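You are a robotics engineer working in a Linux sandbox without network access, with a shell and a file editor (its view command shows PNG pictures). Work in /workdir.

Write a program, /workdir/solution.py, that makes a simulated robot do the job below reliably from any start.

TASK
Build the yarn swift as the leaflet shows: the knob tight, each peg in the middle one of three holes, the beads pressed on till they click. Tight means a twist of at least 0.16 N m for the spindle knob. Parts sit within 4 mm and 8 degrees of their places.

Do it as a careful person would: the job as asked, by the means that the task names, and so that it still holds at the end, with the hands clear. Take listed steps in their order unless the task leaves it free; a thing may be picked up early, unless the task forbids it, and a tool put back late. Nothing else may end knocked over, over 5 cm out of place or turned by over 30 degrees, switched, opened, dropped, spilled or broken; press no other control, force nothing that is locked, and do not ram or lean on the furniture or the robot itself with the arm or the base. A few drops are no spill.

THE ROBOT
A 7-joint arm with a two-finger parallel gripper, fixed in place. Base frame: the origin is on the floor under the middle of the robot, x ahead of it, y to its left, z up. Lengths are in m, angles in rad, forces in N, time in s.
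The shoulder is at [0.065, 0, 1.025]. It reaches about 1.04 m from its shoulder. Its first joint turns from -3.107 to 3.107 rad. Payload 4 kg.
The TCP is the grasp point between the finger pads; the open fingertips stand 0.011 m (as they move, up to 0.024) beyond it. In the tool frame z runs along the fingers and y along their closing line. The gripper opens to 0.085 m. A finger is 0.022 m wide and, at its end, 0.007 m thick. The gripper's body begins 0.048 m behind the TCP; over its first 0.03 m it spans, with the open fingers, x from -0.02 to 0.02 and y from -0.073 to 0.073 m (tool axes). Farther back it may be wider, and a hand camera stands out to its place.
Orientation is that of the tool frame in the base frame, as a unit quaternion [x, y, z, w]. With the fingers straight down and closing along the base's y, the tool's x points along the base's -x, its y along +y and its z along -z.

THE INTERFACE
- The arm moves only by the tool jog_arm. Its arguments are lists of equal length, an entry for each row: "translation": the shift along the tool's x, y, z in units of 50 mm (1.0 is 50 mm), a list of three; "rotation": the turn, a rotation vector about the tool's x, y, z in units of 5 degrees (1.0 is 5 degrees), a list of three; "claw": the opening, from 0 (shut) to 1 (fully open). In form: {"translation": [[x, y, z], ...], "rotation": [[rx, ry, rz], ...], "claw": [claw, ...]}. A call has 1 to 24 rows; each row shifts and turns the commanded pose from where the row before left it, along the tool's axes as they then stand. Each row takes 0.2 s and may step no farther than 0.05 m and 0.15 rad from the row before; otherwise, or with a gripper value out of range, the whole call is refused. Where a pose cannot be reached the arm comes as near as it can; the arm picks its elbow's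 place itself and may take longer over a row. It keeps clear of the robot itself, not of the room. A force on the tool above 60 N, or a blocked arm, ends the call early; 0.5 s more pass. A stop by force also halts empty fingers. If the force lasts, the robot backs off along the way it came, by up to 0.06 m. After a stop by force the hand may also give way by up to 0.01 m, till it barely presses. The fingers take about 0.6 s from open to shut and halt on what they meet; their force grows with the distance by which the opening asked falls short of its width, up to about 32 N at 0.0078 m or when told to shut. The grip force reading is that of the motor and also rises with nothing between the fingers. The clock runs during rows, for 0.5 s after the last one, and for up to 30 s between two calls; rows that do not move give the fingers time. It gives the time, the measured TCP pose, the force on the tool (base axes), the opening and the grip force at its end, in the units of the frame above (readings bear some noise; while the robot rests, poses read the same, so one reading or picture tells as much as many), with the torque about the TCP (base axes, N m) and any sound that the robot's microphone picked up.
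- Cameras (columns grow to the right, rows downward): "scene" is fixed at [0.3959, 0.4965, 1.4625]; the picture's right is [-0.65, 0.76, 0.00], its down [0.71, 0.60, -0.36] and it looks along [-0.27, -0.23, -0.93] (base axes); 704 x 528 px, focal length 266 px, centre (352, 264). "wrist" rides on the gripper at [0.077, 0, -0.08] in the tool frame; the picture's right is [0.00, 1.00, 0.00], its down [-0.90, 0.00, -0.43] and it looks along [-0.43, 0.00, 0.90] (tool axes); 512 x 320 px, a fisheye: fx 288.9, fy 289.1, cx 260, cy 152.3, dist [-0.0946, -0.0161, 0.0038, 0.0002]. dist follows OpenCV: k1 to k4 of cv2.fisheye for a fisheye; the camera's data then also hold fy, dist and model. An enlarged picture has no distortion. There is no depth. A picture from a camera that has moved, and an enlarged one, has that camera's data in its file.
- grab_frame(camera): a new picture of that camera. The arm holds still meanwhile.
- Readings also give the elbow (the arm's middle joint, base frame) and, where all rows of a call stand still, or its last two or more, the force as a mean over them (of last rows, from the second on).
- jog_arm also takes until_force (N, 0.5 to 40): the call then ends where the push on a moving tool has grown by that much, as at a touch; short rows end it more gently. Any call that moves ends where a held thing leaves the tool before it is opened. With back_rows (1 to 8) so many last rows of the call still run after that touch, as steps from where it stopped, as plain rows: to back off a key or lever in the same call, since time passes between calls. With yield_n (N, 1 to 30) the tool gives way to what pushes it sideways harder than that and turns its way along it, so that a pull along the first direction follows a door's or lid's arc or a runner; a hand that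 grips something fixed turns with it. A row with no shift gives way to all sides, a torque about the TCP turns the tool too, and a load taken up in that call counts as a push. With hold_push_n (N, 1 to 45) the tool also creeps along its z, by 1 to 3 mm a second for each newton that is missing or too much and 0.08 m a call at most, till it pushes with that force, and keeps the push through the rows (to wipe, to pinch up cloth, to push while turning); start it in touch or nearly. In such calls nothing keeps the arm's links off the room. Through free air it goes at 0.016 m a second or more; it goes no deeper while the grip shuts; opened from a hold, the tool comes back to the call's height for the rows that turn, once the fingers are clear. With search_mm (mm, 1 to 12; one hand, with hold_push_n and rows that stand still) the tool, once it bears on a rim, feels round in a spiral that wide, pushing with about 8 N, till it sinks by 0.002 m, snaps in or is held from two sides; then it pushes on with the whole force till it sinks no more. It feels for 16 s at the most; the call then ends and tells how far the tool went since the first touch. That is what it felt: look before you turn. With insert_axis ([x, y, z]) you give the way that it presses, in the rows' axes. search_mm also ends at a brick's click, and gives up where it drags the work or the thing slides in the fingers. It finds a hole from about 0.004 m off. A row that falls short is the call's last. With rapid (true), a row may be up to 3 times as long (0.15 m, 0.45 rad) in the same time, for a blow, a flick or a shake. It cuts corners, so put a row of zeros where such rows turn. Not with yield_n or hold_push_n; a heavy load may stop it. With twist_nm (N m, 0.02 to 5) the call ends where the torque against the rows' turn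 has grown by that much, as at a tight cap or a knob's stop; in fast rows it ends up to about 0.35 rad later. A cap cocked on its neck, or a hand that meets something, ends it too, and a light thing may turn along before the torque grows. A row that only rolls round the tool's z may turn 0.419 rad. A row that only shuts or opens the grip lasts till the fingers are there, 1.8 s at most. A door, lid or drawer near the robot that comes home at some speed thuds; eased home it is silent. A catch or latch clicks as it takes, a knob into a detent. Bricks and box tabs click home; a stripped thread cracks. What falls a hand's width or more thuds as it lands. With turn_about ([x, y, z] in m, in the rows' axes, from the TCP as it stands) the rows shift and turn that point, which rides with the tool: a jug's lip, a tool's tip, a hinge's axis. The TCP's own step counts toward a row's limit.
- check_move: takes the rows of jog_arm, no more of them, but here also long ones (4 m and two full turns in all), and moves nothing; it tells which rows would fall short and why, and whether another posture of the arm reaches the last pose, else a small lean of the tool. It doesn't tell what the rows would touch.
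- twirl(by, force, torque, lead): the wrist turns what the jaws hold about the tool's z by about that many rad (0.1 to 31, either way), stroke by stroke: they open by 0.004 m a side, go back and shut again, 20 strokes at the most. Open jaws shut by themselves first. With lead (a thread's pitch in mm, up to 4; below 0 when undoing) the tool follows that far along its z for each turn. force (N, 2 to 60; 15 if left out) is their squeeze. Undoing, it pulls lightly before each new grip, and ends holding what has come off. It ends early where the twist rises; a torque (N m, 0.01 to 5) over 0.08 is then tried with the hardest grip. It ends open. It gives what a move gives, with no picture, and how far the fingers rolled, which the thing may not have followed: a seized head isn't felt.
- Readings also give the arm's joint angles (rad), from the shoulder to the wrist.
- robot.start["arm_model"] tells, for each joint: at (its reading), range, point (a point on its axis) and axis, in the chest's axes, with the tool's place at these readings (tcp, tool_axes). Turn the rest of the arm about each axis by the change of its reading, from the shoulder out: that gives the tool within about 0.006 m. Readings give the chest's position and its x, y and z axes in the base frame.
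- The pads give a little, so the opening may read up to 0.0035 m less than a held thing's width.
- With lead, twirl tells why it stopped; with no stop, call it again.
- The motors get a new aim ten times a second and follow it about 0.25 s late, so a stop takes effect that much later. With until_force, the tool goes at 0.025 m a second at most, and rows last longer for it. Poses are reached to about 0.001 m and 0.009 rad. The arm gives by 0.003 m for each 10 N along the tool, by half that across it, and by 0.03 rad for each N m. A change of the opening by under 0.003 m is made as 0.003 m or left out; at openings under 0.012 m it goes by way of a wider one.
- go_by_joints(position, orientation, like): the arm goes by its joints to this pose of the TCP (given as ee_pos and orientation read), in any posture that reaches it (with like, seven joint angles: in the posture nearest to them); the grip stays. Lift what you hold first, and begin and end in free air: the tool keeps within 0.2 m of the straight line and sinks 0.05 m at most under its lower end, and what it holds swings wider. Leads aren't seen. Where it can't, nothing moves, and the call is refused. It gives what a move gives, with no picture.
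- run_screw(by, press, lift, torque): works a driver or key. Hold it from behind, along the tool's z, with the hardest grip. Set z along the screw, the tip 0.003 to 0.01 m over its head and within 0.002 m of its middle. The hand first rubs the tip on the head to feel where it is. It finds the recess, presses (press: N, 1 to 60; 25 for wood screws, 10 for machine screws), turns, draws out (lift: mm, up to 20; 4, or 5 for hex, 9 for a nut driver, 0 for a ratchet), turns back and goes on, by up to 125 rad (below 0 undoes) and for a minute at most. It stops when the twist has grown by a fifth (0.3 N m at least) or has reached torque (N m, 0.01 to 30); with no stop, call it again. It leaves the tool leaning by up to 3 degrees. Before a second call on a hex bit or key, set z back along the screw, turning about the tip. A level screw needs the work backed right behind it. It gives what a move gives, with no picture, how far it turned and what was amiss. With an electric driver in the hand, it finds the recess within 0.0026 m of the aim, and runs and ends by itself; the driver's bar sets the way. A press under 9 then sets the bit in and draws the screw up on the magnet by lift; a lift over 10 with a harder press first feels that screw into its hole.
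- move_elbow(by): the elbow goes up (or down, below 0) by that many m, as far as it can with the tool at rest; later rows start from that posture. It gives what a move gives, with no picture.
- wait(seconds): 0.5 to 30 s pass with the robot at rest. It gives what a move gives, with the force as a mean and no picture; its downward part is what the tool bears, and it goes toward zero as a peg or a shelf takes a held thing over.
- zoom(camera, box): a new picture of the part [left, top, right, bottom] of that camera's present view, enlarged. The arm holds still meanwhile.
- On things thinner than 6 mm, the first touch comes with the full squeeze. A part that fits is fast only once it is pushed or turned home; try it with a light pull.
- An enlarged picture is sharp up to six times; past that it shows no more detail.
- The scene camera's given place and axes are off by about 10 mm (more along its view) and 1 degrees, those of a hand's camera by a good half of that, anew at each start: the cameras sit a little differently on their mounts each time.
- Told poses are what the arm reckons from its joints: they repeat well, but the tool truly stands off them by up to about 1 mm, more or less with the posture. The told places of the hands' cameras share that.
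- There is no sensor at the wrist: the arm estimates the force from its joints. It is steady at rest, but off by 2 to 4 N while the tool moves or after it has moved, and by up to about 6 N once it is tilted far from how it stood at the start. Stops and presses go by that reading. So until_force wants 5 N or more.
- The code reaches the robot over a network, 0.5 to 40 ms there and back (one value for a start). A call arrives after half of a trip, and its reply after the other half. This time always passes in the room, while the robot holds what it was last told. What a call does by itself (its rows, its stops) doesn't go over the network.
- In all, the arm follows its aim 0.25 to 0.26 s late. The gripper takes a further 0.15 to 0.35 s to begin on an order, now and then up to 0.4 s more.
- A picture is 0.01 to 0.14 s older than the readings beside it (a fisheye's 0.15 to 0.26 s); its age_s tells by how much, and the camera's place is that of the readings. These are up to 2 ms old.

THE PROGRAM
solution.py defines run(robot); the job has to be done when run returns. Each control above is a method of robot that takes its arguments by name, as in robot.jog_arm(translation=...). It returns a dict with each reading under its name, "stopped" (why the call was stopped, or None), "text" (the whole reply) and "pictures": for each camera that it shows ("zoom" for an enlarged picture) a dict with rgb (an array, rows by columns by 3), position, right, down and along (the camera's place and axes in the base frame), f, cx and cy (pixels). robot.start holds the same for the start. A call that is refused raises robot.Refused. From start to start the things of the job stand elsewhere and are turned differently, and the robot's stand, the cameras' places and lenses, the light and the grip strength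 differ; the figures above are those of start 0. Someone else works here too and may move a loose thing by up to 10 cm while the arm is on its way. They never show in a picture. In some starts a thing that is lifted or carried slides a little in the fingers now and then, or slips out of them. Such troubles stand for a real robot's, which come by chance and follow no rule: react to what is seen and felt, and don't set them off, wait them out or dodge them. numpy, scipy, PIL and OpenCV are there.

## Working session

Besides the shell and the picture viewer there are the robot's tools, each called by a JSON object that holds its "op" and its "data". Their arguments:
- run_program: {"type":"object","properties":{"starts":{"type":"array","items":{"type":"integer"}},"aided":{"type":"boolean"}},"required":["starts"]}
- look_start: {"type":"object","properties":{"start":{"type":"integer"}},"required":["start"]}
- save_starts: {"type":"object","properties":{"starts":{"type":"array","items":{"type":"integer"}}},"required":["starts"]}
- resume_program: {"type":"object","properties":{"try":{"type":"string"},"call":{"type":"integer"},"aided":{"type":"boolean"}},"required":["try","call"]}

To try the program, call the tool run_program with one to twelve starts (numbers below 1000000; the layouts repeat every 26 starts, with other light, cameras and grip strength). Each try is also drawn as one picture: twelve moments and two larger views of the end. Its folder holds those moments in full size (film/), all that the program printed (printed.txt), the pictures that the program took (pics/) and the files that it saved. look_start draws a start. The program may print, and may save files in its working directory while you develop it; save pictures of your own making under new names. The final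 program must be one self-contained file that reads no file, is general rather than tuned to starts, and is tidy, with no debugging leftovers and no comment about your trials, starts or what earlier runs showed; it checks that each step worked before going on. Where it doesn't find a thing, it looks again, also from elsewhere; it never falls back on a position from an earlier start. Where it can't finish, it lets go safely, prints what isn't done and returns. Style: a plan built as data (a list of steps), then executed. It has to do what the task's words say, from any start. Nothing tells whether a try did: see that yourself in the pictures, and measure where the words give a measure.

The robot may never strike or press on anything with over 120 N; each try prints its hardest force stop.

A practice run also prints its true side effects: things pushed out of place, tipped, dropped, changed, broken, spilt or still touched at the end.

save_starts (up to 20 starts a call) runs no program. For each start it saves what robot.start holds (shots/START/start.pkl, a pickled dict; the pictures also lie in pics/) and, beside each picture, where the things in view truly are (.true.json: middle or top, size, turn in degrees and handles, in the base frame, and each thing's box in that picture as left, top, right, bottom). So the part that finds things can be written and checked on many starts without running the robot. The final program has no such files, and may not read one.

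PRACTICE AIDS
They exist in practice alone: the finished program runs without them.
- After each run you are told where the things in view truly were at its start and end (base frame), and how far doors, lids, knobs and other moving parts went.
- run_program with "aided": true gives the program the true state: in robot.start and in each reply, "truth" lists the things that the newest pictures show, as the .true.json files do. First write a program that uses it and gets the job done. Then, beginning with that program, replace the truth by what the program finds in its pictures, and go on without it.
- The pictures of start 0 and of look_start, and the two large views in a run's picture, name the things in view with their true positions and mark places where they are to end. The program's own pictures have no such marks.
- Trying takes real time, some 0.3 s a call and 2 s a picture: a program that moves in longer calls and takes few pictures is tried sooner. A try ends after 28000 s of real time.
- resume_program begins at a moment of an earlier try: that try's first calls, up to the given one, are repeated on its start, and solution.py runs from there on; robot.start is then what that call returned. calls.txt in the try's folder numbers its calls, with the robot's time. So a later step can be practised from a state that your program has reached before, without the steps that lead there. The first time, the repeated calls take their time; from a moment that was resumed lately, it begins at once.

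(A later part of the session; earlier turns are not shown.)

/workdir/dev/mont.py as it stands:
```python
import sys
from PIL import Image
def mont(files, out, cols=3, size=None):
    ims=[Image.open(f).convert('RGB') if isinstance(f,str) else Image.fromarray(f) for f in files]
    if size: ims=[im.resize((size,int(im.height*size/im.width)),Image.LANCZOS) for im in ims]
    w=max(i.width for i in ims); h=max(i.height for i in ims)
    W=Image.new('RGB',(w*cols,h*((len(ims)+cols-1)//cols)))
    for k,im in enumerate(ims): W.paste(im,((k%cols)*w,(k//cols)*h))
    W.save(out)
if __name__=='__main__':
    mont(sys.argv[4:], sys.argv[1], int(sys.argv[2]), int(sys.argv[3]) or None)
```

```bash
cd /workdir/runs; echo START1; grep -n "doesn't get" 023_start1/log.txt | head -1; awk '/== make room/{p=1} p' 023_start1/log.txt | awk '{print} /doesn.t get/{n++; if(n==2) exit}' | tail -32 | cut -c1-150; echo START6; grep -B3 -A2 "met something" 023_start6/log.txt | head -14 | cut -c1-260
```

```text
START1
419:make room round the base: the hand doesn't get to its place; trying again
   t257.5 [412.3 597.7 216.9] F [-1.8  0.2  0. ] M [-0.02, -0.18, -0.17] w85.1  
   t259.7 [413.2 597.3 217. ] F [-2.3  0.5 -0.3] M [-0.14, -0.1, -0.2] w59.2  
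   t261.3 [428.  626.2  86.1] F [-2.   0.7  0.4] M [-0.1, -0.16, -0.28] w59.2  
   t262.3 [427.7 625.5  85.4] F [-1.7  0.4 -0.1] M [-0.1, -0.11, -0.26] w59.2  
   v82 yarn rest disc q1.00 n80 at [429.45 627.64   0.74] d [-0.    0.06  0.74] rot [0. 0. 0.]
   t264.1 [427.6 624.5  67.4] F [-1.9 -1.4  0. ] M [0.16, -0.29, -0.11] w59.2  
   t266.9 [427.9 624.8  25. ] F [-2.   1.1 -0.6] M [-0.06, -0.15, -0.26] w59.2  
   t268.5 [427.9 624.7  25.1] F [-2.1  1.3 -0.6] M [-0.08, -0.16, -0.28] w46.7  
   t270.2 [427.7 624.2  58.3] F [-1.7  0.  -0.4] M [0.0, -0.27, -0.29] w46.7  
   t275.7 [201.3 645.3  56.9] F [-1.6  0.   1.1] M [-0.14, -0.16, -0.01] w46.7  
   t279.2 [201.3 645.4  25. ] F [-2.3 -0.3  1.5] M [-0.06, -0.21, -0.25] w46.4  
   t280.4 [201.4 644.8  22.2] F [-2.6  0.3 -0.7] M [-0.09, -0.17, -0.37] w59.5  
   t282.3 [200.7 644.   72. ] F [-1.   0.  -1.2] M [-0.13, 0.0, -0.17] w59.5  
   t288.0 [476.6 495.6 218.4] F [-1.3 -0.1 -1. ] M [-0.01, -0.23, -0.13] w85.1  
   t289.0 [476.6 495.6 218.3] F [-1.2 -0.1 -0.9] M [0.0, -0.2, -0.12] w85.1  
   t290.8 [476.6 495.7 218.4] F [-1.2 -0.1 -1. ] M [-0.01, -0.22, -0.12] w20.8  
   t291.9 [499.8 513.4 141.2] F [-2.7  0.4 -1. ] M [-0.18, -0.39, -0.24] w20.8  
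   t292.9 [499.9 513.3 141.8] F [-2.7  0.5 -0.9] M [-0.2, -0.4, -0.22] w20.8  
   v83 base q0.95 n189 at [504.   516.37   0.12] d [0.16 0.43 0.12] rot [0. 0. 0.]
   t294.8 [500.2 513.4 123. ] F [-1.2  0.8  1.6] M [-0.18, -0.14, -0.16] w20.8  
   t297.6 [499.1 514.1  81.8] F [-2.   0.6  0.4] M [-0.12, -0.23, -0.15] w20.8  
   t298.7 [500.5 513.5  81.6] F [-2.3  0.2  0.5] M [-0.13, -0.27, -0.17] w20.8  
   t299.8 [500.4 513.5  81.6] F [-2.6  0.2  0.3] M [-0.02, -0.31, -0.22] w9.6  
   t301.7 [500.1 514.3 122.5] F [-2.3 -0.5  2. ] M [-0.16, -0.16, -0.25] w5.1  
   t302.8 [493.5 494.3 122.2] F [-11.5   9.9  10.2] M [0.21, -0.12, -0.26] w5.8  
   t303.9 [495.8 489.5 122.3] F [ 0.2 -2.  -6.6] M [-0.29, -0.38, -0.22] w5.8 stopped in row 3: the force on the tool changed by as much as was aske 
make room round the base: the hand doesn't get to its place; trying again
   t304.7 [495.7 489.4 122.3] F [-6.4  0.3  2.6] M [-0.08, -0.2, -0.17] w5.8  
   t306.2 [495.8 489.2 122.3] F [-13.9   4.6  12. ] M [0.02, -0.04, -0.23] w5.8  
   t307.7 [495.8 489.1 122.2] F [-19.    9.9  19.7] M [0.06, 0.19, -0.15] w5.8  
   t309.8 [495.  489.2 122.1] F [-3.5  0.1 -5.8] M [-0.07, -0.14, -0.24] w5.1 stopped in row 5: the arm was blocked; the commanded pose is now the m 
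make room round the base: the hand doesn't get to its place; trying again
START6
   v26 peg bead q1.00 n49 at [343.9  691.91  -6.39] d [-0.1  -0.09 -6.39] rot [0. 0. 0.]
   t62.3 [ 35.2 612.  269.9] F [1.8 0.1 0.1] M [0.02, -0.05, 0.06] w85.1 stopped in row 11: the arm was blocked (forearm on the robot's body);  {'the forearm leant on something, up to 47 N': '', 'hardest press of base, trunk or arm so far': '42 N'}
   t63.0 [ 35.2 611.9 270.1] F [ 1.6  0.  -1.1] M [0.2, -0.11, 0.11] w85.1 stopped in row 1: the arm was blocked (arm near the robot's body); the {'hardest press of base, trunk or arm so far': '42 N'}
calibrate the hand camera: the hand met something on its way; trying again
   t63.7 [ 35.2 611.8 269.8] F [ 2.  -1.9 -0.6] M [0.37, 0.04, 0.27] w85.1 stopped in row 1: the arm was blocked (arm near the robot's body); the {'hardest press of base, trunk or arm so far': '42 N'}
   t64.6 [ 35.4 611.8 271.9] F [ 1.8 -1.2 -0.1] M [0.25, 0.05, 0.27] w85.1 stopped in row 2: the arm was blocked (arm near the robot's body); the {'hardest press of base, trunk or arm so far': '42 N'}
calibrate the hand camera: the hand met something on its way; trying again
   t65.3 [ 35.3 611.7 271.9] F [ 2.2 -0.9 -0.4] M [0.27, 0.1, 0.23] w85.1 stopped in row 1: the arm was blocked (arm near the robot's body); the {'hardest press of base, trunk or arm so far': '42 N'}
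   t66.4 [ 35.2 611.4 278. ] F [ 1.3 -1.  -0.2] M [0.17, -0.02, 0.03] w85.1 stopped in row 3: the arm was blocked (arm near the robot's body); the {'hardest press of base, trunk or arm so far': '42 N'}
calibrate the hand camera: the hand met something on its way; trying again
   t67.1 [ 35.2 611.3 278. ] F [ 2.4 -1.4 -1.3] M [0.18, 0.09, 0.33] w85.1 stopped in row 1: the arm was blocked (arm near the robot's body); the {'hardest press of base, trunk or arm so far': '42 N'}
   t68.1 [ 35.3 611.1 282.4] F [ 1.   0.4 -1. ] M [0.08, 0.08, 0.37] w85.1 stopped in row 3: the arm was blocked (arm near the robot's body); the {'hardest press of base, trunk or arm so far': '42 N'}
calibrate the hand camera: the hand met something on its way; trying again
   t68.8 [ 35.3 611.  282.5] F [ 1.8 -1.5 -1.3] M [0.22, 0.01, 0.27] w85.1 stopped in row 1: the arm was blocked (arm near the robot's body); the {'hardest press of base, trunk or arm so far': '42 N'}
```

```bash
cd /workdir/runs; for s in 0 5 6; do echo START $s; awk '/== peg 1/{p=1} p' 023_start$s/log.txt | grep -v "^   t" | grep -v "^Not" | grep -E "^[=p]|peg q|arm q" | cut -c1-125 | head -22; done
```

```text
START 0
== peg 1 in its middle hole  t=675
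   v74 yarn peg q0.89 n104 at [570.83 197.33   4.38] d [-0.02 -0.1  -0.62] rot [0. 0. 0.]
   v75 yarn peg q0.68 n106 at [476.96 491.39 103.57] d [-0.28  0.25 -0.32] rot [ 0.23  0.13 -0.  ]
   v75 pale arm q0.97 n173 at [361.49 498.65  62.  ] d [0.48 0.01 0.  ] rot [0.   0.   0.81]
   v76 yarn peg q0.88 n104 at [499.52 521.74  67.82] d [-0.1   0.29  0.32] rot [-0.16  0.08 -0.  ]
== peg 2 in its middle hole  t=715
   v77 yarn peg q0.91 n104 at [588.75 244.11   4.45] d [-0.06  0.08 -0.55] rot [0. 0. 0.]
   v78 yarn peg q0.77 n98 at [324.15 601.86 105.11] d [ 0.24  0.34 -0.49] rot [ 0.22 -0.57 -0.  ]
   v78 dark arm q0.88 n165 at [361.14 498.23  62.  ] d [-0.35 -0.42  0.  ] rot [ 0.    0.   -0.34]
   v79 yarn peg q0.90 n104 at [336.3  636.7   68.33] d [-2.88  0.2   0.83] rot [-0.1   0.08 -0.  ]
== peg 3 in its middle hole  t=752
   v80 yarn peg q0.84 n104 at [617.13 179.46   3.78] d [-0.33  0.04 -1.22] rot [0. 0. 0.]
   v81 yarn peg q0.69 n106 at [211.91 441.71 102.58] d [ 0.65  0.58 -1.12] rot [ 0.44 -0.64  0.  ]
   v81 pale arm q0.96 n180 at [360.74 498.55  62.  ] d [-0.4   0.31  0.  ] rot [ 0.    0.   -0.23]
   v82 yarn peg q0.03 n104 at [217.24 477.06  67.51] d [-5.15 -0.07  0.01] rot [-0.2  -0.53 -0.  ]
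peg 3 in its middle hole: the yarn peg isn't in its place; trying again
   v83 yarn peg q0.07 n104 at [619.2  179.47   5.2 ] d [1.86 0.13 0.2 ] rot [0. 0. 0.]
   v83 yarn peg q0.16 n104 at [592.18 242.4    5.24] d [ 3.49 -1.59  0.24] rot [0. 0. 0.]
   v83 yarn peg q0.16 n104 at [578.31 198.92  15.86] d [ 7.61  1.58 10.86] rot [0. 0. 0.]
   v84 yarn peg q0.80 n104 at [635.24 225.99   3.72] d [-0.2  -0.07 -1.28] rot [0. 0. 0.]
   v85 yarn peg q0.73 n104 at [209.21 440.92 103.28] d [-0.3  -0.17 -1.74] rot [ 0.24 -0.08 -0.  ]
   v85 pale arm q0.32 n171 at [360.48 505.85  62.  ] d [-0.27  7.3   0.  ] rot [ 0.   0.  -1.6]
START 5
== peg 1 in its middle hole  t=1017
   v88 yarn peg q0.78 n104 at [626.43 108.66   3.9 ] d [-0.14  0.12 -1.1 ] rot [0. 0. 0.]
   v89 yarn peg q0.78 n94 at [577.93 464.51 101.77] d [ 0.23  0.32 -2.56] rot [ 0.41 -0.65 -0.  ]
   v89 pale arm q0.97 n178 at [465.13 496.65  62.  ] d [ 0.47 -0.5   0.  ] rot [0.   0.   0.18]
   v90 yarn peg q0.18 n104 at [606.1  493.74  67.01] d [ 1.24  5.68 -0.49] rot [ 0.45 -0.1   0.  ]
peg 1 in its middle hole: the yarn peg isn't in its place; trying again
   v91 yarn peg q0.14 n104 at [627.38 112.51   4.71] d [ 0.72  4.15 -0.29] rot [0. 0. 0.]
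   v92 yarn peg q0.70 n104 at [639.11 156.87   3.85] d [-0.26  0.04 -1.15] rot [0. 0. 0.]
   v93 yarn peg q0.74 n93 at [578.06 463.24 101.69] d [ 0.82  0.42 -1.79] rot [ 0.47 -0.8   0.  ]
   v93 pale arm q0.82 n187 at [465.11 497.21  62.  ] d [-0.02  0.56  0.  ] rot [0.   0.   2.49]
   v94 yarn peg q0.11 n104 at [610.38 495.17  67.51] d [5.29 0.45 0.01] rot [-0.21 -0.24 -0.  ]
peg 1 in its middle hole: the yarn peg isn't in its place; trying again
   v95 yarn peg q0.12 n104 at [640.84 153.73   4.41] d [ 1.37 -2.97 -0.59] rot [0. 0. 0.]
   v95 yarn peg q0.13 n104 at [629.56 110.45   5.48] d [2.9  2.09 0.48] rot [0. 0. 0.]
   v96 yarn peg q0.72 n104 at [674.78  95.64   4.62] d [-0.15 -0.   -0.38] rot [0. 0. 0.]
   v97 yarn peg q0.74 n92 at [579.7  470.6  102.73] d [ 0.67  0.34 -1.78] rot [ 0.46 -0.88 -0.  ]
   v97 pale arm q0.19 n170 at [465.22 494.87  62.  ] d [ 0.11 -2.34  0.  ] rot [ 0.    0.   -2.52]
   v98 pale arm q0.65 n275 at [465.27 497.85  62.  ] d [0.17 0.88 0.  ] rot [ 0.    0.   16.91]
peg 1 in its middle hole: the swift isn't where it was; trying again
   v99 yarn peg q0.77 n92 at [574.53 509.09 104.38] d [-0.36 -0.02  0.41] rot [-0.07  0.34 -0.  ]
   v99 pale arm q0.79 n156 at [465.28 497.65  62.  ] d [ 0.01 -0.2   0.  ] rot [ 0.  0. -0.]
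   v100 yarn peg q0.12 n104 at [598.02 531.31  68.59] d [-1.91 -4.67  1.09] rot [0.29 0.52 0.  ]
START 6
== peg 1 in its middle hole  t=749
   v114 yarn peg q0.88 n104 at [550.12 125.28   4.65] d [ 0.13  0.02 -0.35] rot [0. 0. 0.]
   v115 yarn peg q0.74 n107 at [630.22 470.32 102.81] d [ 0.05 -0.18 -0.49] rot [ 0.07 -0.19 -0.  ]
   v115 pale arm q0.98 n182 at [521.32 510.38  62.  ] d [0.48 0.43 0.  ] rot [ 0.    0.   -0.08]
   v116 yarn peg q0.88 n104 at [660.   494.63  67.55] d [-0.37  0.53  0.05] rot [ 0.15  0.04 -0.  ]
== peg 2 in its middle hole  t=785
   v117 yarn peg q0.52 n104 at [579.61  84.7   10.11] d [ 0.26 -0.14  5.11] rot [0. 0. 0.]
   v118 yarn peg q0.85 n106 at [515.93 620.97 104.01] d [ 0.5   0.9  -0.18] rot [ 0.01  0.06 -0.  ]
   v118 dark arm q0.89 n117 at [520.66 509.88  62.  ] d [-0.66 -0.5   0.  ] rot [0.   0.   0.31]
   v119 yarn peg q0.98 n104 at [536.45 648.7   67.06] d [ 0.26 -0.31 -0.44] rot [-0.03  0.21 -0.  ]
== peg 3 in its middle hole  t=822
   v120 yarn peg q0.96 n104 at [590.07 154.77   4.18] d [-3.91  5.   -0.82] rot [0. 0. 0.]
   v121 yarn peg q0.76 n106 at [362.5  493.57 103.97] d [ 0.24  0.03 -0.63] rot [-0.03 -0.2  -0.  ]
   v121 pale arm q0.98 n181 at [521.   510.38  62.  ] d [0.34 0.5  0.  ] rot [ 0.    0.   -0.13]
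   v122 yarn peg q0.90 n104 at [383.03 531.43  67.84] d [1.13 5.21 0.34] rot [ 0.06  0.09 -0.  ]
== peg 4 in its middle hole  t=858
   v123 yarn peg q0.86 n104 at [620.16 114.25   5.02] d [ 0.46 -0.2   0.02] rot [0. 0. 0.]
   v124 yarn peg q0.73 n107 at [475.77 347.36 102.44] d [-0.27  0.   -0.66] rot [ 0.12  0.07 -0.  ]
   v124 dark arm q0.93 n164 at [520.81 510.27  62.  ] d [-0.19 -0.11  0.  ] rot [ 0.    0.   -0.94]
   v125 yarn peg q0.12 n104 at [507.12 369.58  77.95] d [ 4.43 -1.87 10.45] rot [0.1  0.11 0.  ]
peg 4 in its middle hole: the yarn peg isn't in its place; trying again
   v126 yarn peg q0.26 n23 at [511.63 302.35   6.95] d [-16.7   -4.04  -0.05] rot [ 0.    0.   -0.56]
```

```bash
cd /workdir/runs; awk '/== peg 1/{p=1} p' 023_start5/log.txt | awk '/v89 pale/{p=1} p{print} /v90/{exit}' | cut -c1-230;  awk '/v81 pale/{p=1} p{print} /v82 /{exit}' 023_start0/log.txt | cut -c1-230; awk '/v121 pale/{p=1} p{print} /v122 /{exit}' 023_start6/log.txt | cut -c1-130; awk '/== knob/{p=1} /== peg 1/{exit} p' 023_start5/log.txt | grep -E "rolled|knob" | cut -c1-210 | tail -12; cd ../dev;  python3 mont.py ../tmp/m.png 4 450 ../runs/023_start5/v0{89,90,93,94}.jpg ../runs/023_start0/v0{81,82}.jpg ../runs/023_start6/v12{4,5}.jpg
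```

```text
   v89 pale arm q0.97 n178 at [465.13 496.65  62.  ] d [ 0.47 -0.5   0.  ] rot [0.   0.   0.18]
   t1044.3 [602.1 486.8 182.7] F [-0.8 -1.2  1.5] M [0.27, -0.13, -0.01] w13.6  
   t1045.6 [604.1 485.1 175.2] F [-1.4 -0.4  2.2] M [0.06, -0.16, -0.05] w13.6  
   t1046.8 [602.2 486.3 175.6] F [-0.8 -1.4  1.5] M [0.19, -0.16, -0.04] w13.6  
   t1047.9 [602.2 485.5 174.6] F [-0.8 -1.2  1.7] M [0.22, -0.01, 0.04] w13.6  
   t1050.6 [603.  485.9 148.5] F [ 0.1 -1.7  4.6] M [0.27, 0.1, 0.04] w13.6  
   t1051.6 [602.5 485.5 146.9] F [-0.4 -1.8  1.5] M [0.27, -0.12, -0.05] w24.8  
   t1054.5 [602.5 486.1 207.8] F [-0.2 -1.   0.2] M [0.32, 0.01, -0.05] w24.8  
   t1055.5 [602.5 486.1 207.9] F [-0.2 -0.9  0.3] M [0.32, 0.03, -0.06] w24.8  
   v90 yarn peg q0.18 n104 at [606.1  493.74  67.01] d [ 1.24  5.68 -0.49] rot [ 0.45 -0.1   0.  ]
   v81 pale arm q0.96 n180 at [360.74 498.55  62.  ] d [-0.4   0.31  0.  ] rot [ 0.    0.   -0.23]
   t779.3 [221.8 474.7 180.5] F [ 1.3 -0.2 -0.4] M [0.14, 0.03, 0.06] w13.9  
   t780.6 [222.  474.3 172.8] F [ 0.6 -1.3  0.5] M [0.3, 0.0, 0.14] w13.9  
   t781.7 [222.  474.4 173. ] F [ 0.9 -1.2  0.6] M [0.28, 0.04, 0.16] w13.9  
   t784.7 [221.6 474.1 146.8] F [ 0.4 -1.1  4.3] M [0.2, -0.13, 0.05] w13.9  
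   t785.6 [222.  474.1 147.2] F [ 2.5 -0.2  1.7] M [0.02, -0.09, 0.07] w13.9  
   t786.7 [220.9 474.5 146.3] F [-1.6 -1.6 -0.4] M [0.27, -0.31, -0.02] w24.5  
   t788.8 [220.7 473.4 208.2] F [ 0.9 -0.5 -1. ] M [0.09, 0.09, -0.08] w24.5  
   t789.8 [220.7 473.4 208.2] F [ 1.  -0.5 -1.1] M [0.1, 0.12, -0.07] w24.5  
   v82 yarn peg q0.03 n104 at [217.24 477.06  67.51] d [-5.15 -0.07  0.01] rot [-0.2  -0.53 -0.  ]
   v121 pale arm q0.98 n181 at [521.   510.38  62.  ] d [0.34 0.5  0.  ] rot [ 0.    0.   -0.13]
   t848.3 [380.2 522.9 179.3] F [-0.3  0.9 -1.4] M [0.04, -0.24, 0.08] w14.0  {'hardest press of base, trunk or arm so far': '42 N
   t849.6 [380.7 524.2 172.4] F [-0.6  0.1 -0.5] M [0.16, -0.14, 0.13] w14.0  {'hardest press of base, trunk or arm so far': '42 N
   t850.7 [380.2 523.4 171.5] F [-0.3  0.3 -0.6] M [0.13, -0.09, 0.1] w14.0  {'hardest press of base, trunk or arm so far': '42 N'
   t853.5 [380.2 524.2 146.1] F [-0.9  0.5  2.2] M [0.04, -0.05, 0.19] w14.0  {'hardest press of base, trunk or arm so far': '42 N
   t854.6 [380.2 523.9 144.7] F [ 0.3 -0.2  0.5] M [0.08, -0.05, 0.27] w25.6  {'hardest press of base, trunk or arm so far': '42 N
   t856.9 [381.2 523.6 209.5] F [-0.2 -0.3 -2. ] M [0.25, -0.3, -0.04] w25.6  {'hardest press of base, trunk or arm so far': '42 N
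   t857.9 [381.3 523.6 209.1] F [-0.2 -0.2 -2. ] M [0.22, -0.28, -0.06] w25.6  {'hardest press of base, trunk or arm so far': '42 
   v122 yarn peg q0.90 n104 at [383.03 531.43  67.84] d [1.13 5.21 0.34] rot [ 0.06  0.09 -0.  ]
== knob, screwed tight  t=794
   v85 spindle knob q0.84 n152 at [591.57 398.84   0.17] d [-0.04 -0.62  0.17] rot [ 0.    0.   -0.12]
   v86 spindle knob q0.83 n135 at [435.31 462.15 127.16] d [-0.19  0.02 -0.64] rot [ 0.18 -0.1  -0.34]
   t887.8 [465.2 497.  126.1] F [-0.3  0.5  0.8] M [-0.02, 0.03, 0.01] w49.9  {'fingers rolled': 15.708, 'strokes': 6}
   t947.7 [464.5 496.7 124.9] F [ 0.2 -0.8  1.2] M [0.21, -0.05, 0.02] w48.8  {'fingers rolled': 12.392, 'strokes': 5}
   t1013.1 [464.4 496.6 123.1] F [ 0.6 -0.6  0.4] M [0.26, 0.22, -0.01] w49.3 the twist at the wrist rose to the torque asked for {'fingers rolled': 9.442, 'strokes': 6}
   v87 spindle knob q0.89 n140 at [464.85 497.23  96.9 ] d [0.2  0.08 0.4 ] rot [ 0.16 -0.23  1.32]
```

View /workdir/tmp/m.png

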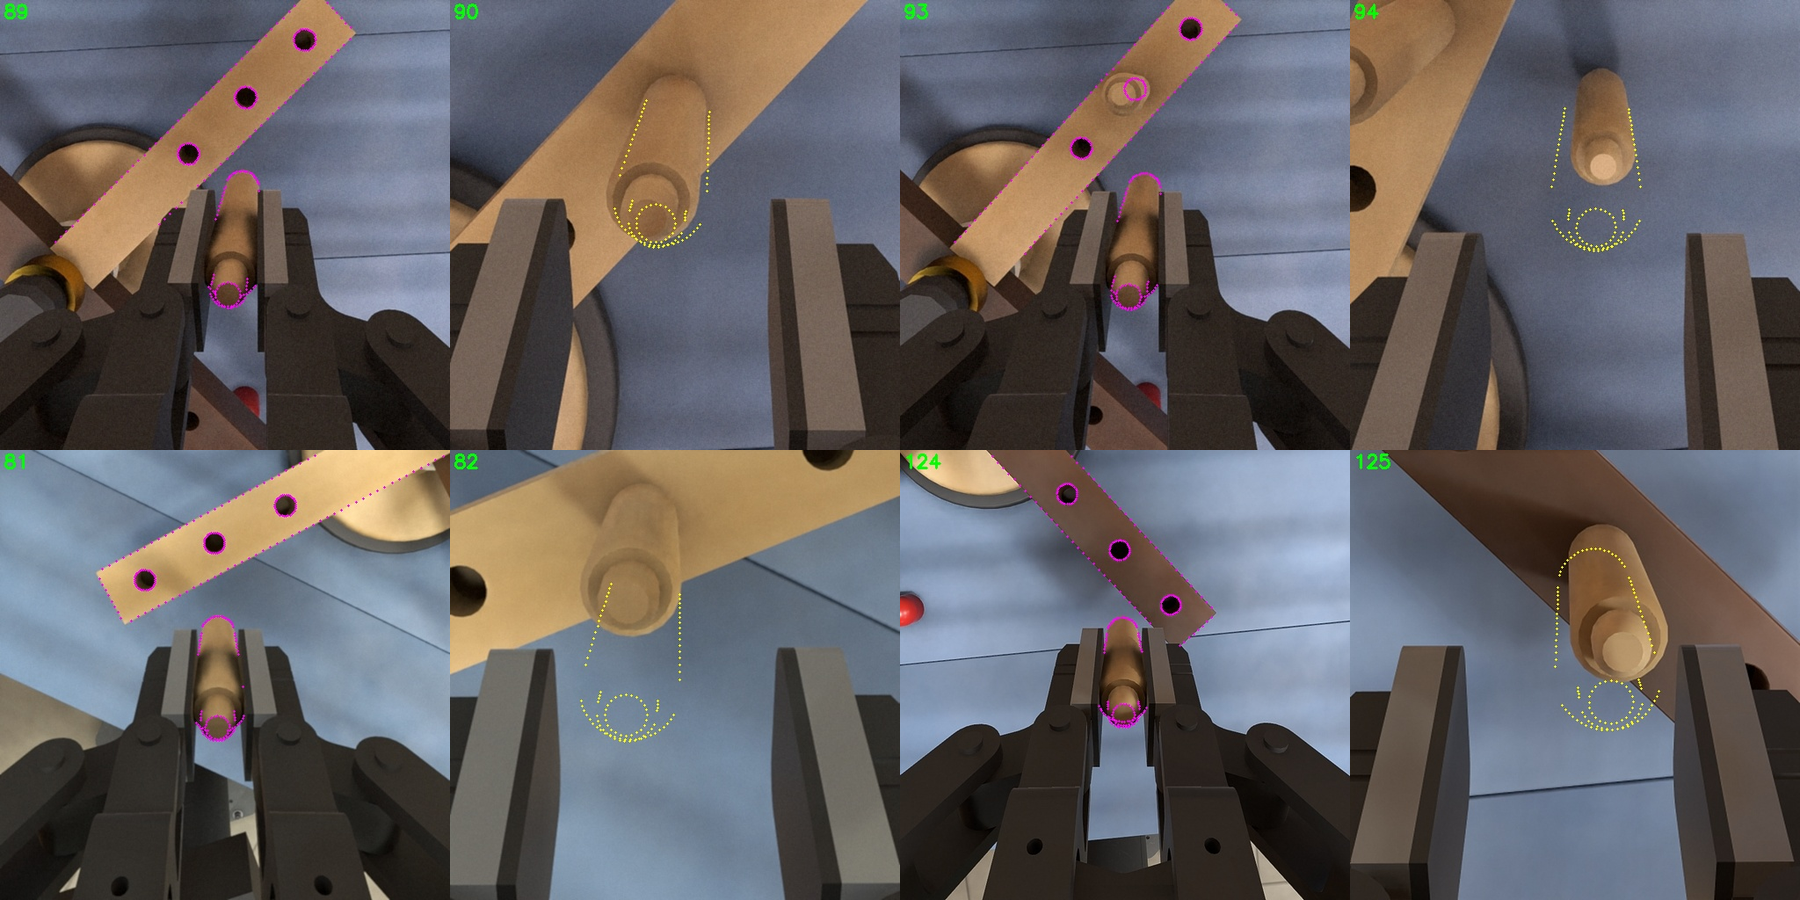

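```bash
cd /workdir; ls; ls dev runs; wc -l dev/p*.py dev/dbg.py; cat dev/mk.sh; cat dev/p1.py
```

```text
data
dev
pics
runs
shots
solution.py
start0
tmp
dev:
base0.py
base1.py
cmp.py
dbg.py
e1.py
e2.py
e3.py
e4.py
e5.py
e6.py
e7.py
e8.py
e9.py
lib.py
mk.sh
mont.py
p1.py
p2.py
p3.py
p4.py
p5.py
p6.py
sub.py
t1.py
t10.py
t11.py
t12.py
t13.py
t14.py
t2.py
t3.py
t4.py
t5.py
t6.py
t7.py
t8.py
t9.py
vis0.py

runs:
002_start1
003_start1
004_start0
005_start0
006_start0
007_start0
008_start0
009_start0
010_start0
011_start0
011_start1
011_start2
011_start3
011_start4
011_start5
012_start10
012_start11
012_start12
012_start6
012_start7
012_start8
012_start9
013_start0
013_start1
013_start5
014_start0
014_start1
014_start5
014_start6
015_start0
016_start6
017_start6
018_start6
019_start6
020_start6
021_start6
022_start6
023_start0
023_start1
023_start5
023_start6
  300 dev/p1.py
  161 dev/p2.py
  240 dev/p3.py
  201 dev/p4.py
  161 dev/p5.py
  499 dev/p6.py
   69 dev/dbg.py
 1631 total
#!/bin/bash
# usage: mk.sh [extra python line]
cd /workdir; cat dev/p1.py dev/p2.py dev/p3.py dev/p4.py dev/p5.py dev/p6.py dev/dbg.py > solution.py; echo "$1" >> solution.py; python3 -c "import ast;ast.parse(open('solution.py').read())"; python3 -m pyflakes solution.py 2>/dev/null | head
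"""Builds the yarn swift: finds the parts with the hand camera and fits them in the leaflet's order."""
from dataclasses import dataclass, field, replace
from typing import Callable

import cv2
import numpy as np
from scipy.optimize import least_squares
from scipy.spatial.transform import Rotation

MM = 1e-3
DEG = np.pi / 180
UP = np.array([0.0, 0.0, 1.0])
TABLE = 0.74


class Trouble(Exception):
    """An attempt at a step went wrong."""


class Lost(Trouble):
    """A part is nowhere to be found; trying again won't help."""


# ---------------------------------------------------------------- geometry

def wrap(angle, period=2 * np.pi):
    return (angle + period / 2) % period - period / 2


def heading(angle):
    """Level unit vectors at these angles from the x axis."""
    angle = np.asarray(angle, float)
    return np.stack([np.cos(angle), np.sin(angle), np.zeros_like(angle)], -1)


def turn(vector):
    return Rotation.from_rotvec(vector).as_matrix()


def turn_between(a, b):
    """The rotation vector from axes a to axes b, given in a."""
    return Rotation.from_matrix(a.T @ b).as_rotvec()


def norm(v):
    return np.linalg.norm(v, axis=-1)


def flat(v):
    return np.asarray(v) * (1, 1, 0)


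def at_height(p, z):
    return np.array([p[0], p[1], z])


@dataclass(frozen=True)
class Pose:
    p: np.ndarray
    R: np.ndarray = field(default_factory=lambda: np.eye(3))

    def __matmul__(self, other):
        return Pose(self.out(other.p), self.R @ other.R)

    def __add__(self, shift):
        return Pose(self.p + shift, self.R)

    def inverse(self):
        return Pose(-self.p @ self.R, self.R.T)

    def out(self, points):
        return np.asarray(points) @ self.R.T + self.p

    def into(self, points):
        return (points - self.p) @ self.R

    @property
    def yaw(self):
        return np.arctan2(self.R[1, 0], self.R[0, 0])

    @property
    def tilt(self):
        return np.arccos(np.clip(self.R[2, 2], -1, 1))


def upright(p, yaw=0.0):
    return Pose(np.asarray(p, float), turn(yaw * UP))


@dataclass(frozen=True)
class Solid:
    """A box, or with round=True a cylinder about z of radius half[0]."""
    pose: Pose
    half: np.ndarray
    round: bool = False

    def distance(self, points):
        q = np.abs(self.pose.into(points))
        if self.round:
            q = np.stack([np.hypot(q[..., 0], q[..., 1]), q[..., 2]], -1) - self.half[::2]
        else:
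            q = q - self.half
        return norm(np.maximum(q, 0)) + np.minimum(q.max(-1), 0)

    def surface(self):
        """Points along its edges, about a centimetre apart."""
        x, y, z = self.half
        if self.round:
            rim = x * heading(np.arange(20) * np.pi / 10)
            points = [rim + up * UP for up in np.linspace(-z, z, int(z / 0.006) + 2)]
        else:
            points = [[(along, a, b) for a in (-y, y) for b in (-z, z)]
                      for along in np.linspace(-x, x, int(x / 0.006) + 2)]
        return self.pose.out(np.vstack(points))


def cylinder(radius, low, high):
    return Solid(Pose(UP * (low + high) / 2 * MM), np.array([radius, radius, (high - low) / 2]) * MM, True)


def block(x0, x1, width, low, high):
    return Solid(Pose(np.array([x0 + x1, 0, low + high]) / 2 * MM), np.array([x1 - x0, width, high - low]) / 2 * MM)


def distance_to(solids, points):
    nearest = np.full(points.shape[:-1], np.inf)
    for solid in solids:
        nearest = np.minimum(nearest, solid.distance(points))
    return nearest


# ---------------------------------------------------------------- the parts
# A part's frame has its origin in the middle of its underside. Sizes are in mm here. An outline is a
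# list of edges, each a row of points with a row of tangents, as seen from an eye in the part's frame.

def circle(radius, z, x=0.0, n=48):
    out = heading(np.arange(n) * 2 * np.pi / n)
    return radius * out + (x, 0, z), np.cross(UP, out)


def near_arc(radius, z, eye, n=16):
    half = 0.85 * np.arccos(min(1.0, radius / max(norm(eye[:2]), 1e-6)))
    out = heading(np.arctan2(eye[1], eye[0]) + np.linspace(-half, half, n if half > 0.3 else 0))
    return radius * out + z * UP, np.cross(UP, out)


def segment(a, b, n):
    a, b = np.array(a, float), np.array(b, float)
    return a + (np.arange(n)[:, None] + 0.5) / n * (b - a), np.tile((b - a) / norm(b - a), (n, 1))


def flanks(radius, low, high, eye, n=12):
    away = norm(eye[:2])
    if away < 1.6 * radius:
        return []
    sides = radius * heading(np.arctan2(eye[1], eye[0]) + np.array([-1, 1]) * np.arccos(radius / away))
    return [segment(side + low * UP, side + high * UP, n) for side in sides]


def dome(radius, z, eye, n=48):
    """The contour of a ball, where it lies on the ball's upper half."""
    sight = eye - z * UP
    away = norm(sight)
    axes = np.linalg.svd(sight[None])[2]
    out = heading(np.arange(n) * 2 * np.pi / n) @ axes[[1, 2, 0]]
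    points = sight * (radius / away) ** 2 + out * radius * np.sqrt(1 - (radius / away) ** 2)
    upper = points[:, 2] > -1.0
    return points[upper] + z * UP, np.cross(sight / away, out)[upper]


def ring_outline(height, *radii):
    return lambda eye: [circle(r, height, n=48 if r > 10 else 32) for r in radii]


def base_outline(eye):
    return [circle(75.3, 5.5, n=72), circle(66, 15.5, n=72), circle(20.8, 40.6), circle(2, 108, n=20),
            *flanks(4.7, 46, 92, eye)]


def arm_outline(notched_top):
    def outline(eye):
        edges = [circle(5.2, 11 if notched_top else 22, n=32)]
        for end in (-1, 1):
            edges += [circle(5.25, 22, x=end * x, n=32) for x in (100, 140, 180)]
            edges += [segment((end * 18, y, 22), (end * 198, y, 22), 45) for y in (-15, 15)]
            edges += [segment((end * x, -13, 22), (end * x, 13, 22), 8) for x in (200, 15.4)[:1 + notched_top]]
        return edges
    return outline


def knob_outline(eye):
    """The ten-sided top, the edges that bound the knob, and its round neck."""
    edges = [near_arc(14, 0, eye)]
    for side in range(10):
        out = heading((side + 0.5) * np.pi / 5)
        facets = [-UP, out, 0.8 * out + 0.6 * UP, UP]
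        for (r, z), below, above in zip([(17, 6), (17, 14), (14.05, 18)], facets, facets[1:]):
            a, b = r * heading(np.array([side, side + 1]) * np.pi / 5) + z * UP
            if z == 18 or (below @ (eye - a)) * (above @ (eye - a)) < 0:
                edges.append(segment(0.9 * a + 0.1 * b, 0.1 * a + 0.9 * b, 7))
    return edges


def peg_outline(eye):
    far_side = -flat(eye)
    return [circle(2.72, 101, n=24), near_arc(3.97, 99.4, far_side), near_arc(7, 89.7, far_side, 24),
            near_arc(7, 16.5, eye, 20), *flanks(7, 20, 86, eye, 16), *flanks(3.97, 93, 99, eye, 4)]


def bead_outline(eye):
    return [dome(10.95, 9.5, eye), near_arc(10.95, 0, eye, 20)]


def rack_outline(eye):
    corners = 50 * np.array([[1, 1, 0], [-1, 1, 0], [-1, -1, 0], [1, -1, 0], [1, 1, 0]]) + 21 * UP
    return [segment(a, b, 20) for a, b in zip(corners, corners[1:])]


# Colours are judged as (red, green, blue), scaled so that the table's brightness is 1.

def red(c):
    return c[0] > 1.5 * c[1]


def teal(c):
    return c[1] > 1.2 * c[0]


def plain(c):
    return not red(c) and not teal(c)


def light(c):
    return plain(c) and c[1] ** 2 > 1.22 * c[2]


def dark(c):
    return plain(c) and not light(c)


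@dataclass(frozen=True, eq=False)
class Kind:
    name: str
    outline: Callable
    solids: tuple
    size: tuple             # length, breadth and height (mm)
    colour: Callable
    count: int = 1
    period: float = 0.0     # the turn after which it looks the same; 0 if it is round
    width: float = 0.0      # between the fingers (mm)
    grip: tuple = (0, 1.5)  # x and z (mm) of the fingers' lowest corner
    leans: tuple = (25, 35, 15, 50)     # of the fingers from the part's axis (degrees), the best first


def ring(name, colour, height, *radii, **more):
    across = 2 * radii[0]
    return Kind(name, ring_outline(height, *radii), (cylinder(radii[0], 0, height),), (across, across, height),
                colour, width=across, **more)


BASE = Kind("base", base_outline, (cylinder(75, 0, 5.5), cylinder(66, 0, 15.5), cylinder(42, 0, 23),
                                   cylinder(20.8, 0, 40.6), cylinder(4.7, 0, 94), cylinder(2, 0, 108)),
            (150, 150, 108), light, width=10, grip=(0, 55), leans=(25, 35))
BEARING = ring("ball bearing", plain, 11, 20, 16.3, 9, 5.1)
WASHER = ring("thrust washer", light, 9, 25, 5.1)
COLLAR = ring("brass collar", plain, 12, 17.9, 5.1)
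DISC = ring("yarn rest disc", teal, 10, 23.9, 7.5, count=4, leans=(30, 40, 50))
PALE_ARM = Kind("pale arm", arm_outline(True),
                (block(-200, -15.4, 30, 0, 22), block(15.4, 200, 30, 0, 22), block(-16, 16, 30, 0, 11)),
                (400, 30, 22), light, period=np.pi, width=30, leans=(10, 20, 30))
DARK_ARM = Kind("dark arm", arm_outline(False), (block(-200, 200, 30, 0, 22),),
                (400, 30, 22), dark, period=np.pi, width=30, grip=(-30, 1.5), leans=(10, 20, 30))
KNOB = Kind("spindle knob", knob_outline, (cylinder(16.5, 6, 14), cylinder(13.5, 0, 18)),
            (34, 34, 18), dark, period=np.pi / 5, width=32.5, leans=(0,))
PEG = Kind("yarn peg", peg_outline, (cylinder(5, 0, 16), cylinder(6.9, 16, 89), cylinder(3, 89, 101)),
           (14, 14, 101), plain, count=4, width=14, grip=(0, 57), leans=(20, 27, 12, 35))
BEAD = Kind("peg bead", bead_outline, (cylinder(10.9, 0, 10), cylinder(6, 0, 18)),
            (22, 22, 20), red, count=4, width=22)
RACK = Kind("peg rack", rack_outline, (block(-50, 50, 100, 0, 21),), (100, 100, 21), light, period=np.pi / 2)
KINDS = (BASE, RACK, PALE_ARM, DARK_ARM, BEARING, WASHER, COLLAR, KNOB, DISC, BEAD, PEG)
RACK_HOLES = np.array([(x, y, 5) for x in (-25, 25) for y in (-25, 25)]) * MM


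@dataclass(eq=False)
class Thing:
    kind: Kind
    pose: Pose
    fitted: bool = False

    def solids(self):
        return [replace(s, pose=self.pose @ s.pose) for s in self.kind.solids]

    def surface(self):
        return np.vstack([s.surface() for s in self.solids()])

    @property
    def top(self):
        return self.pose.out(self.kind.size[2] * MM * UP)
```

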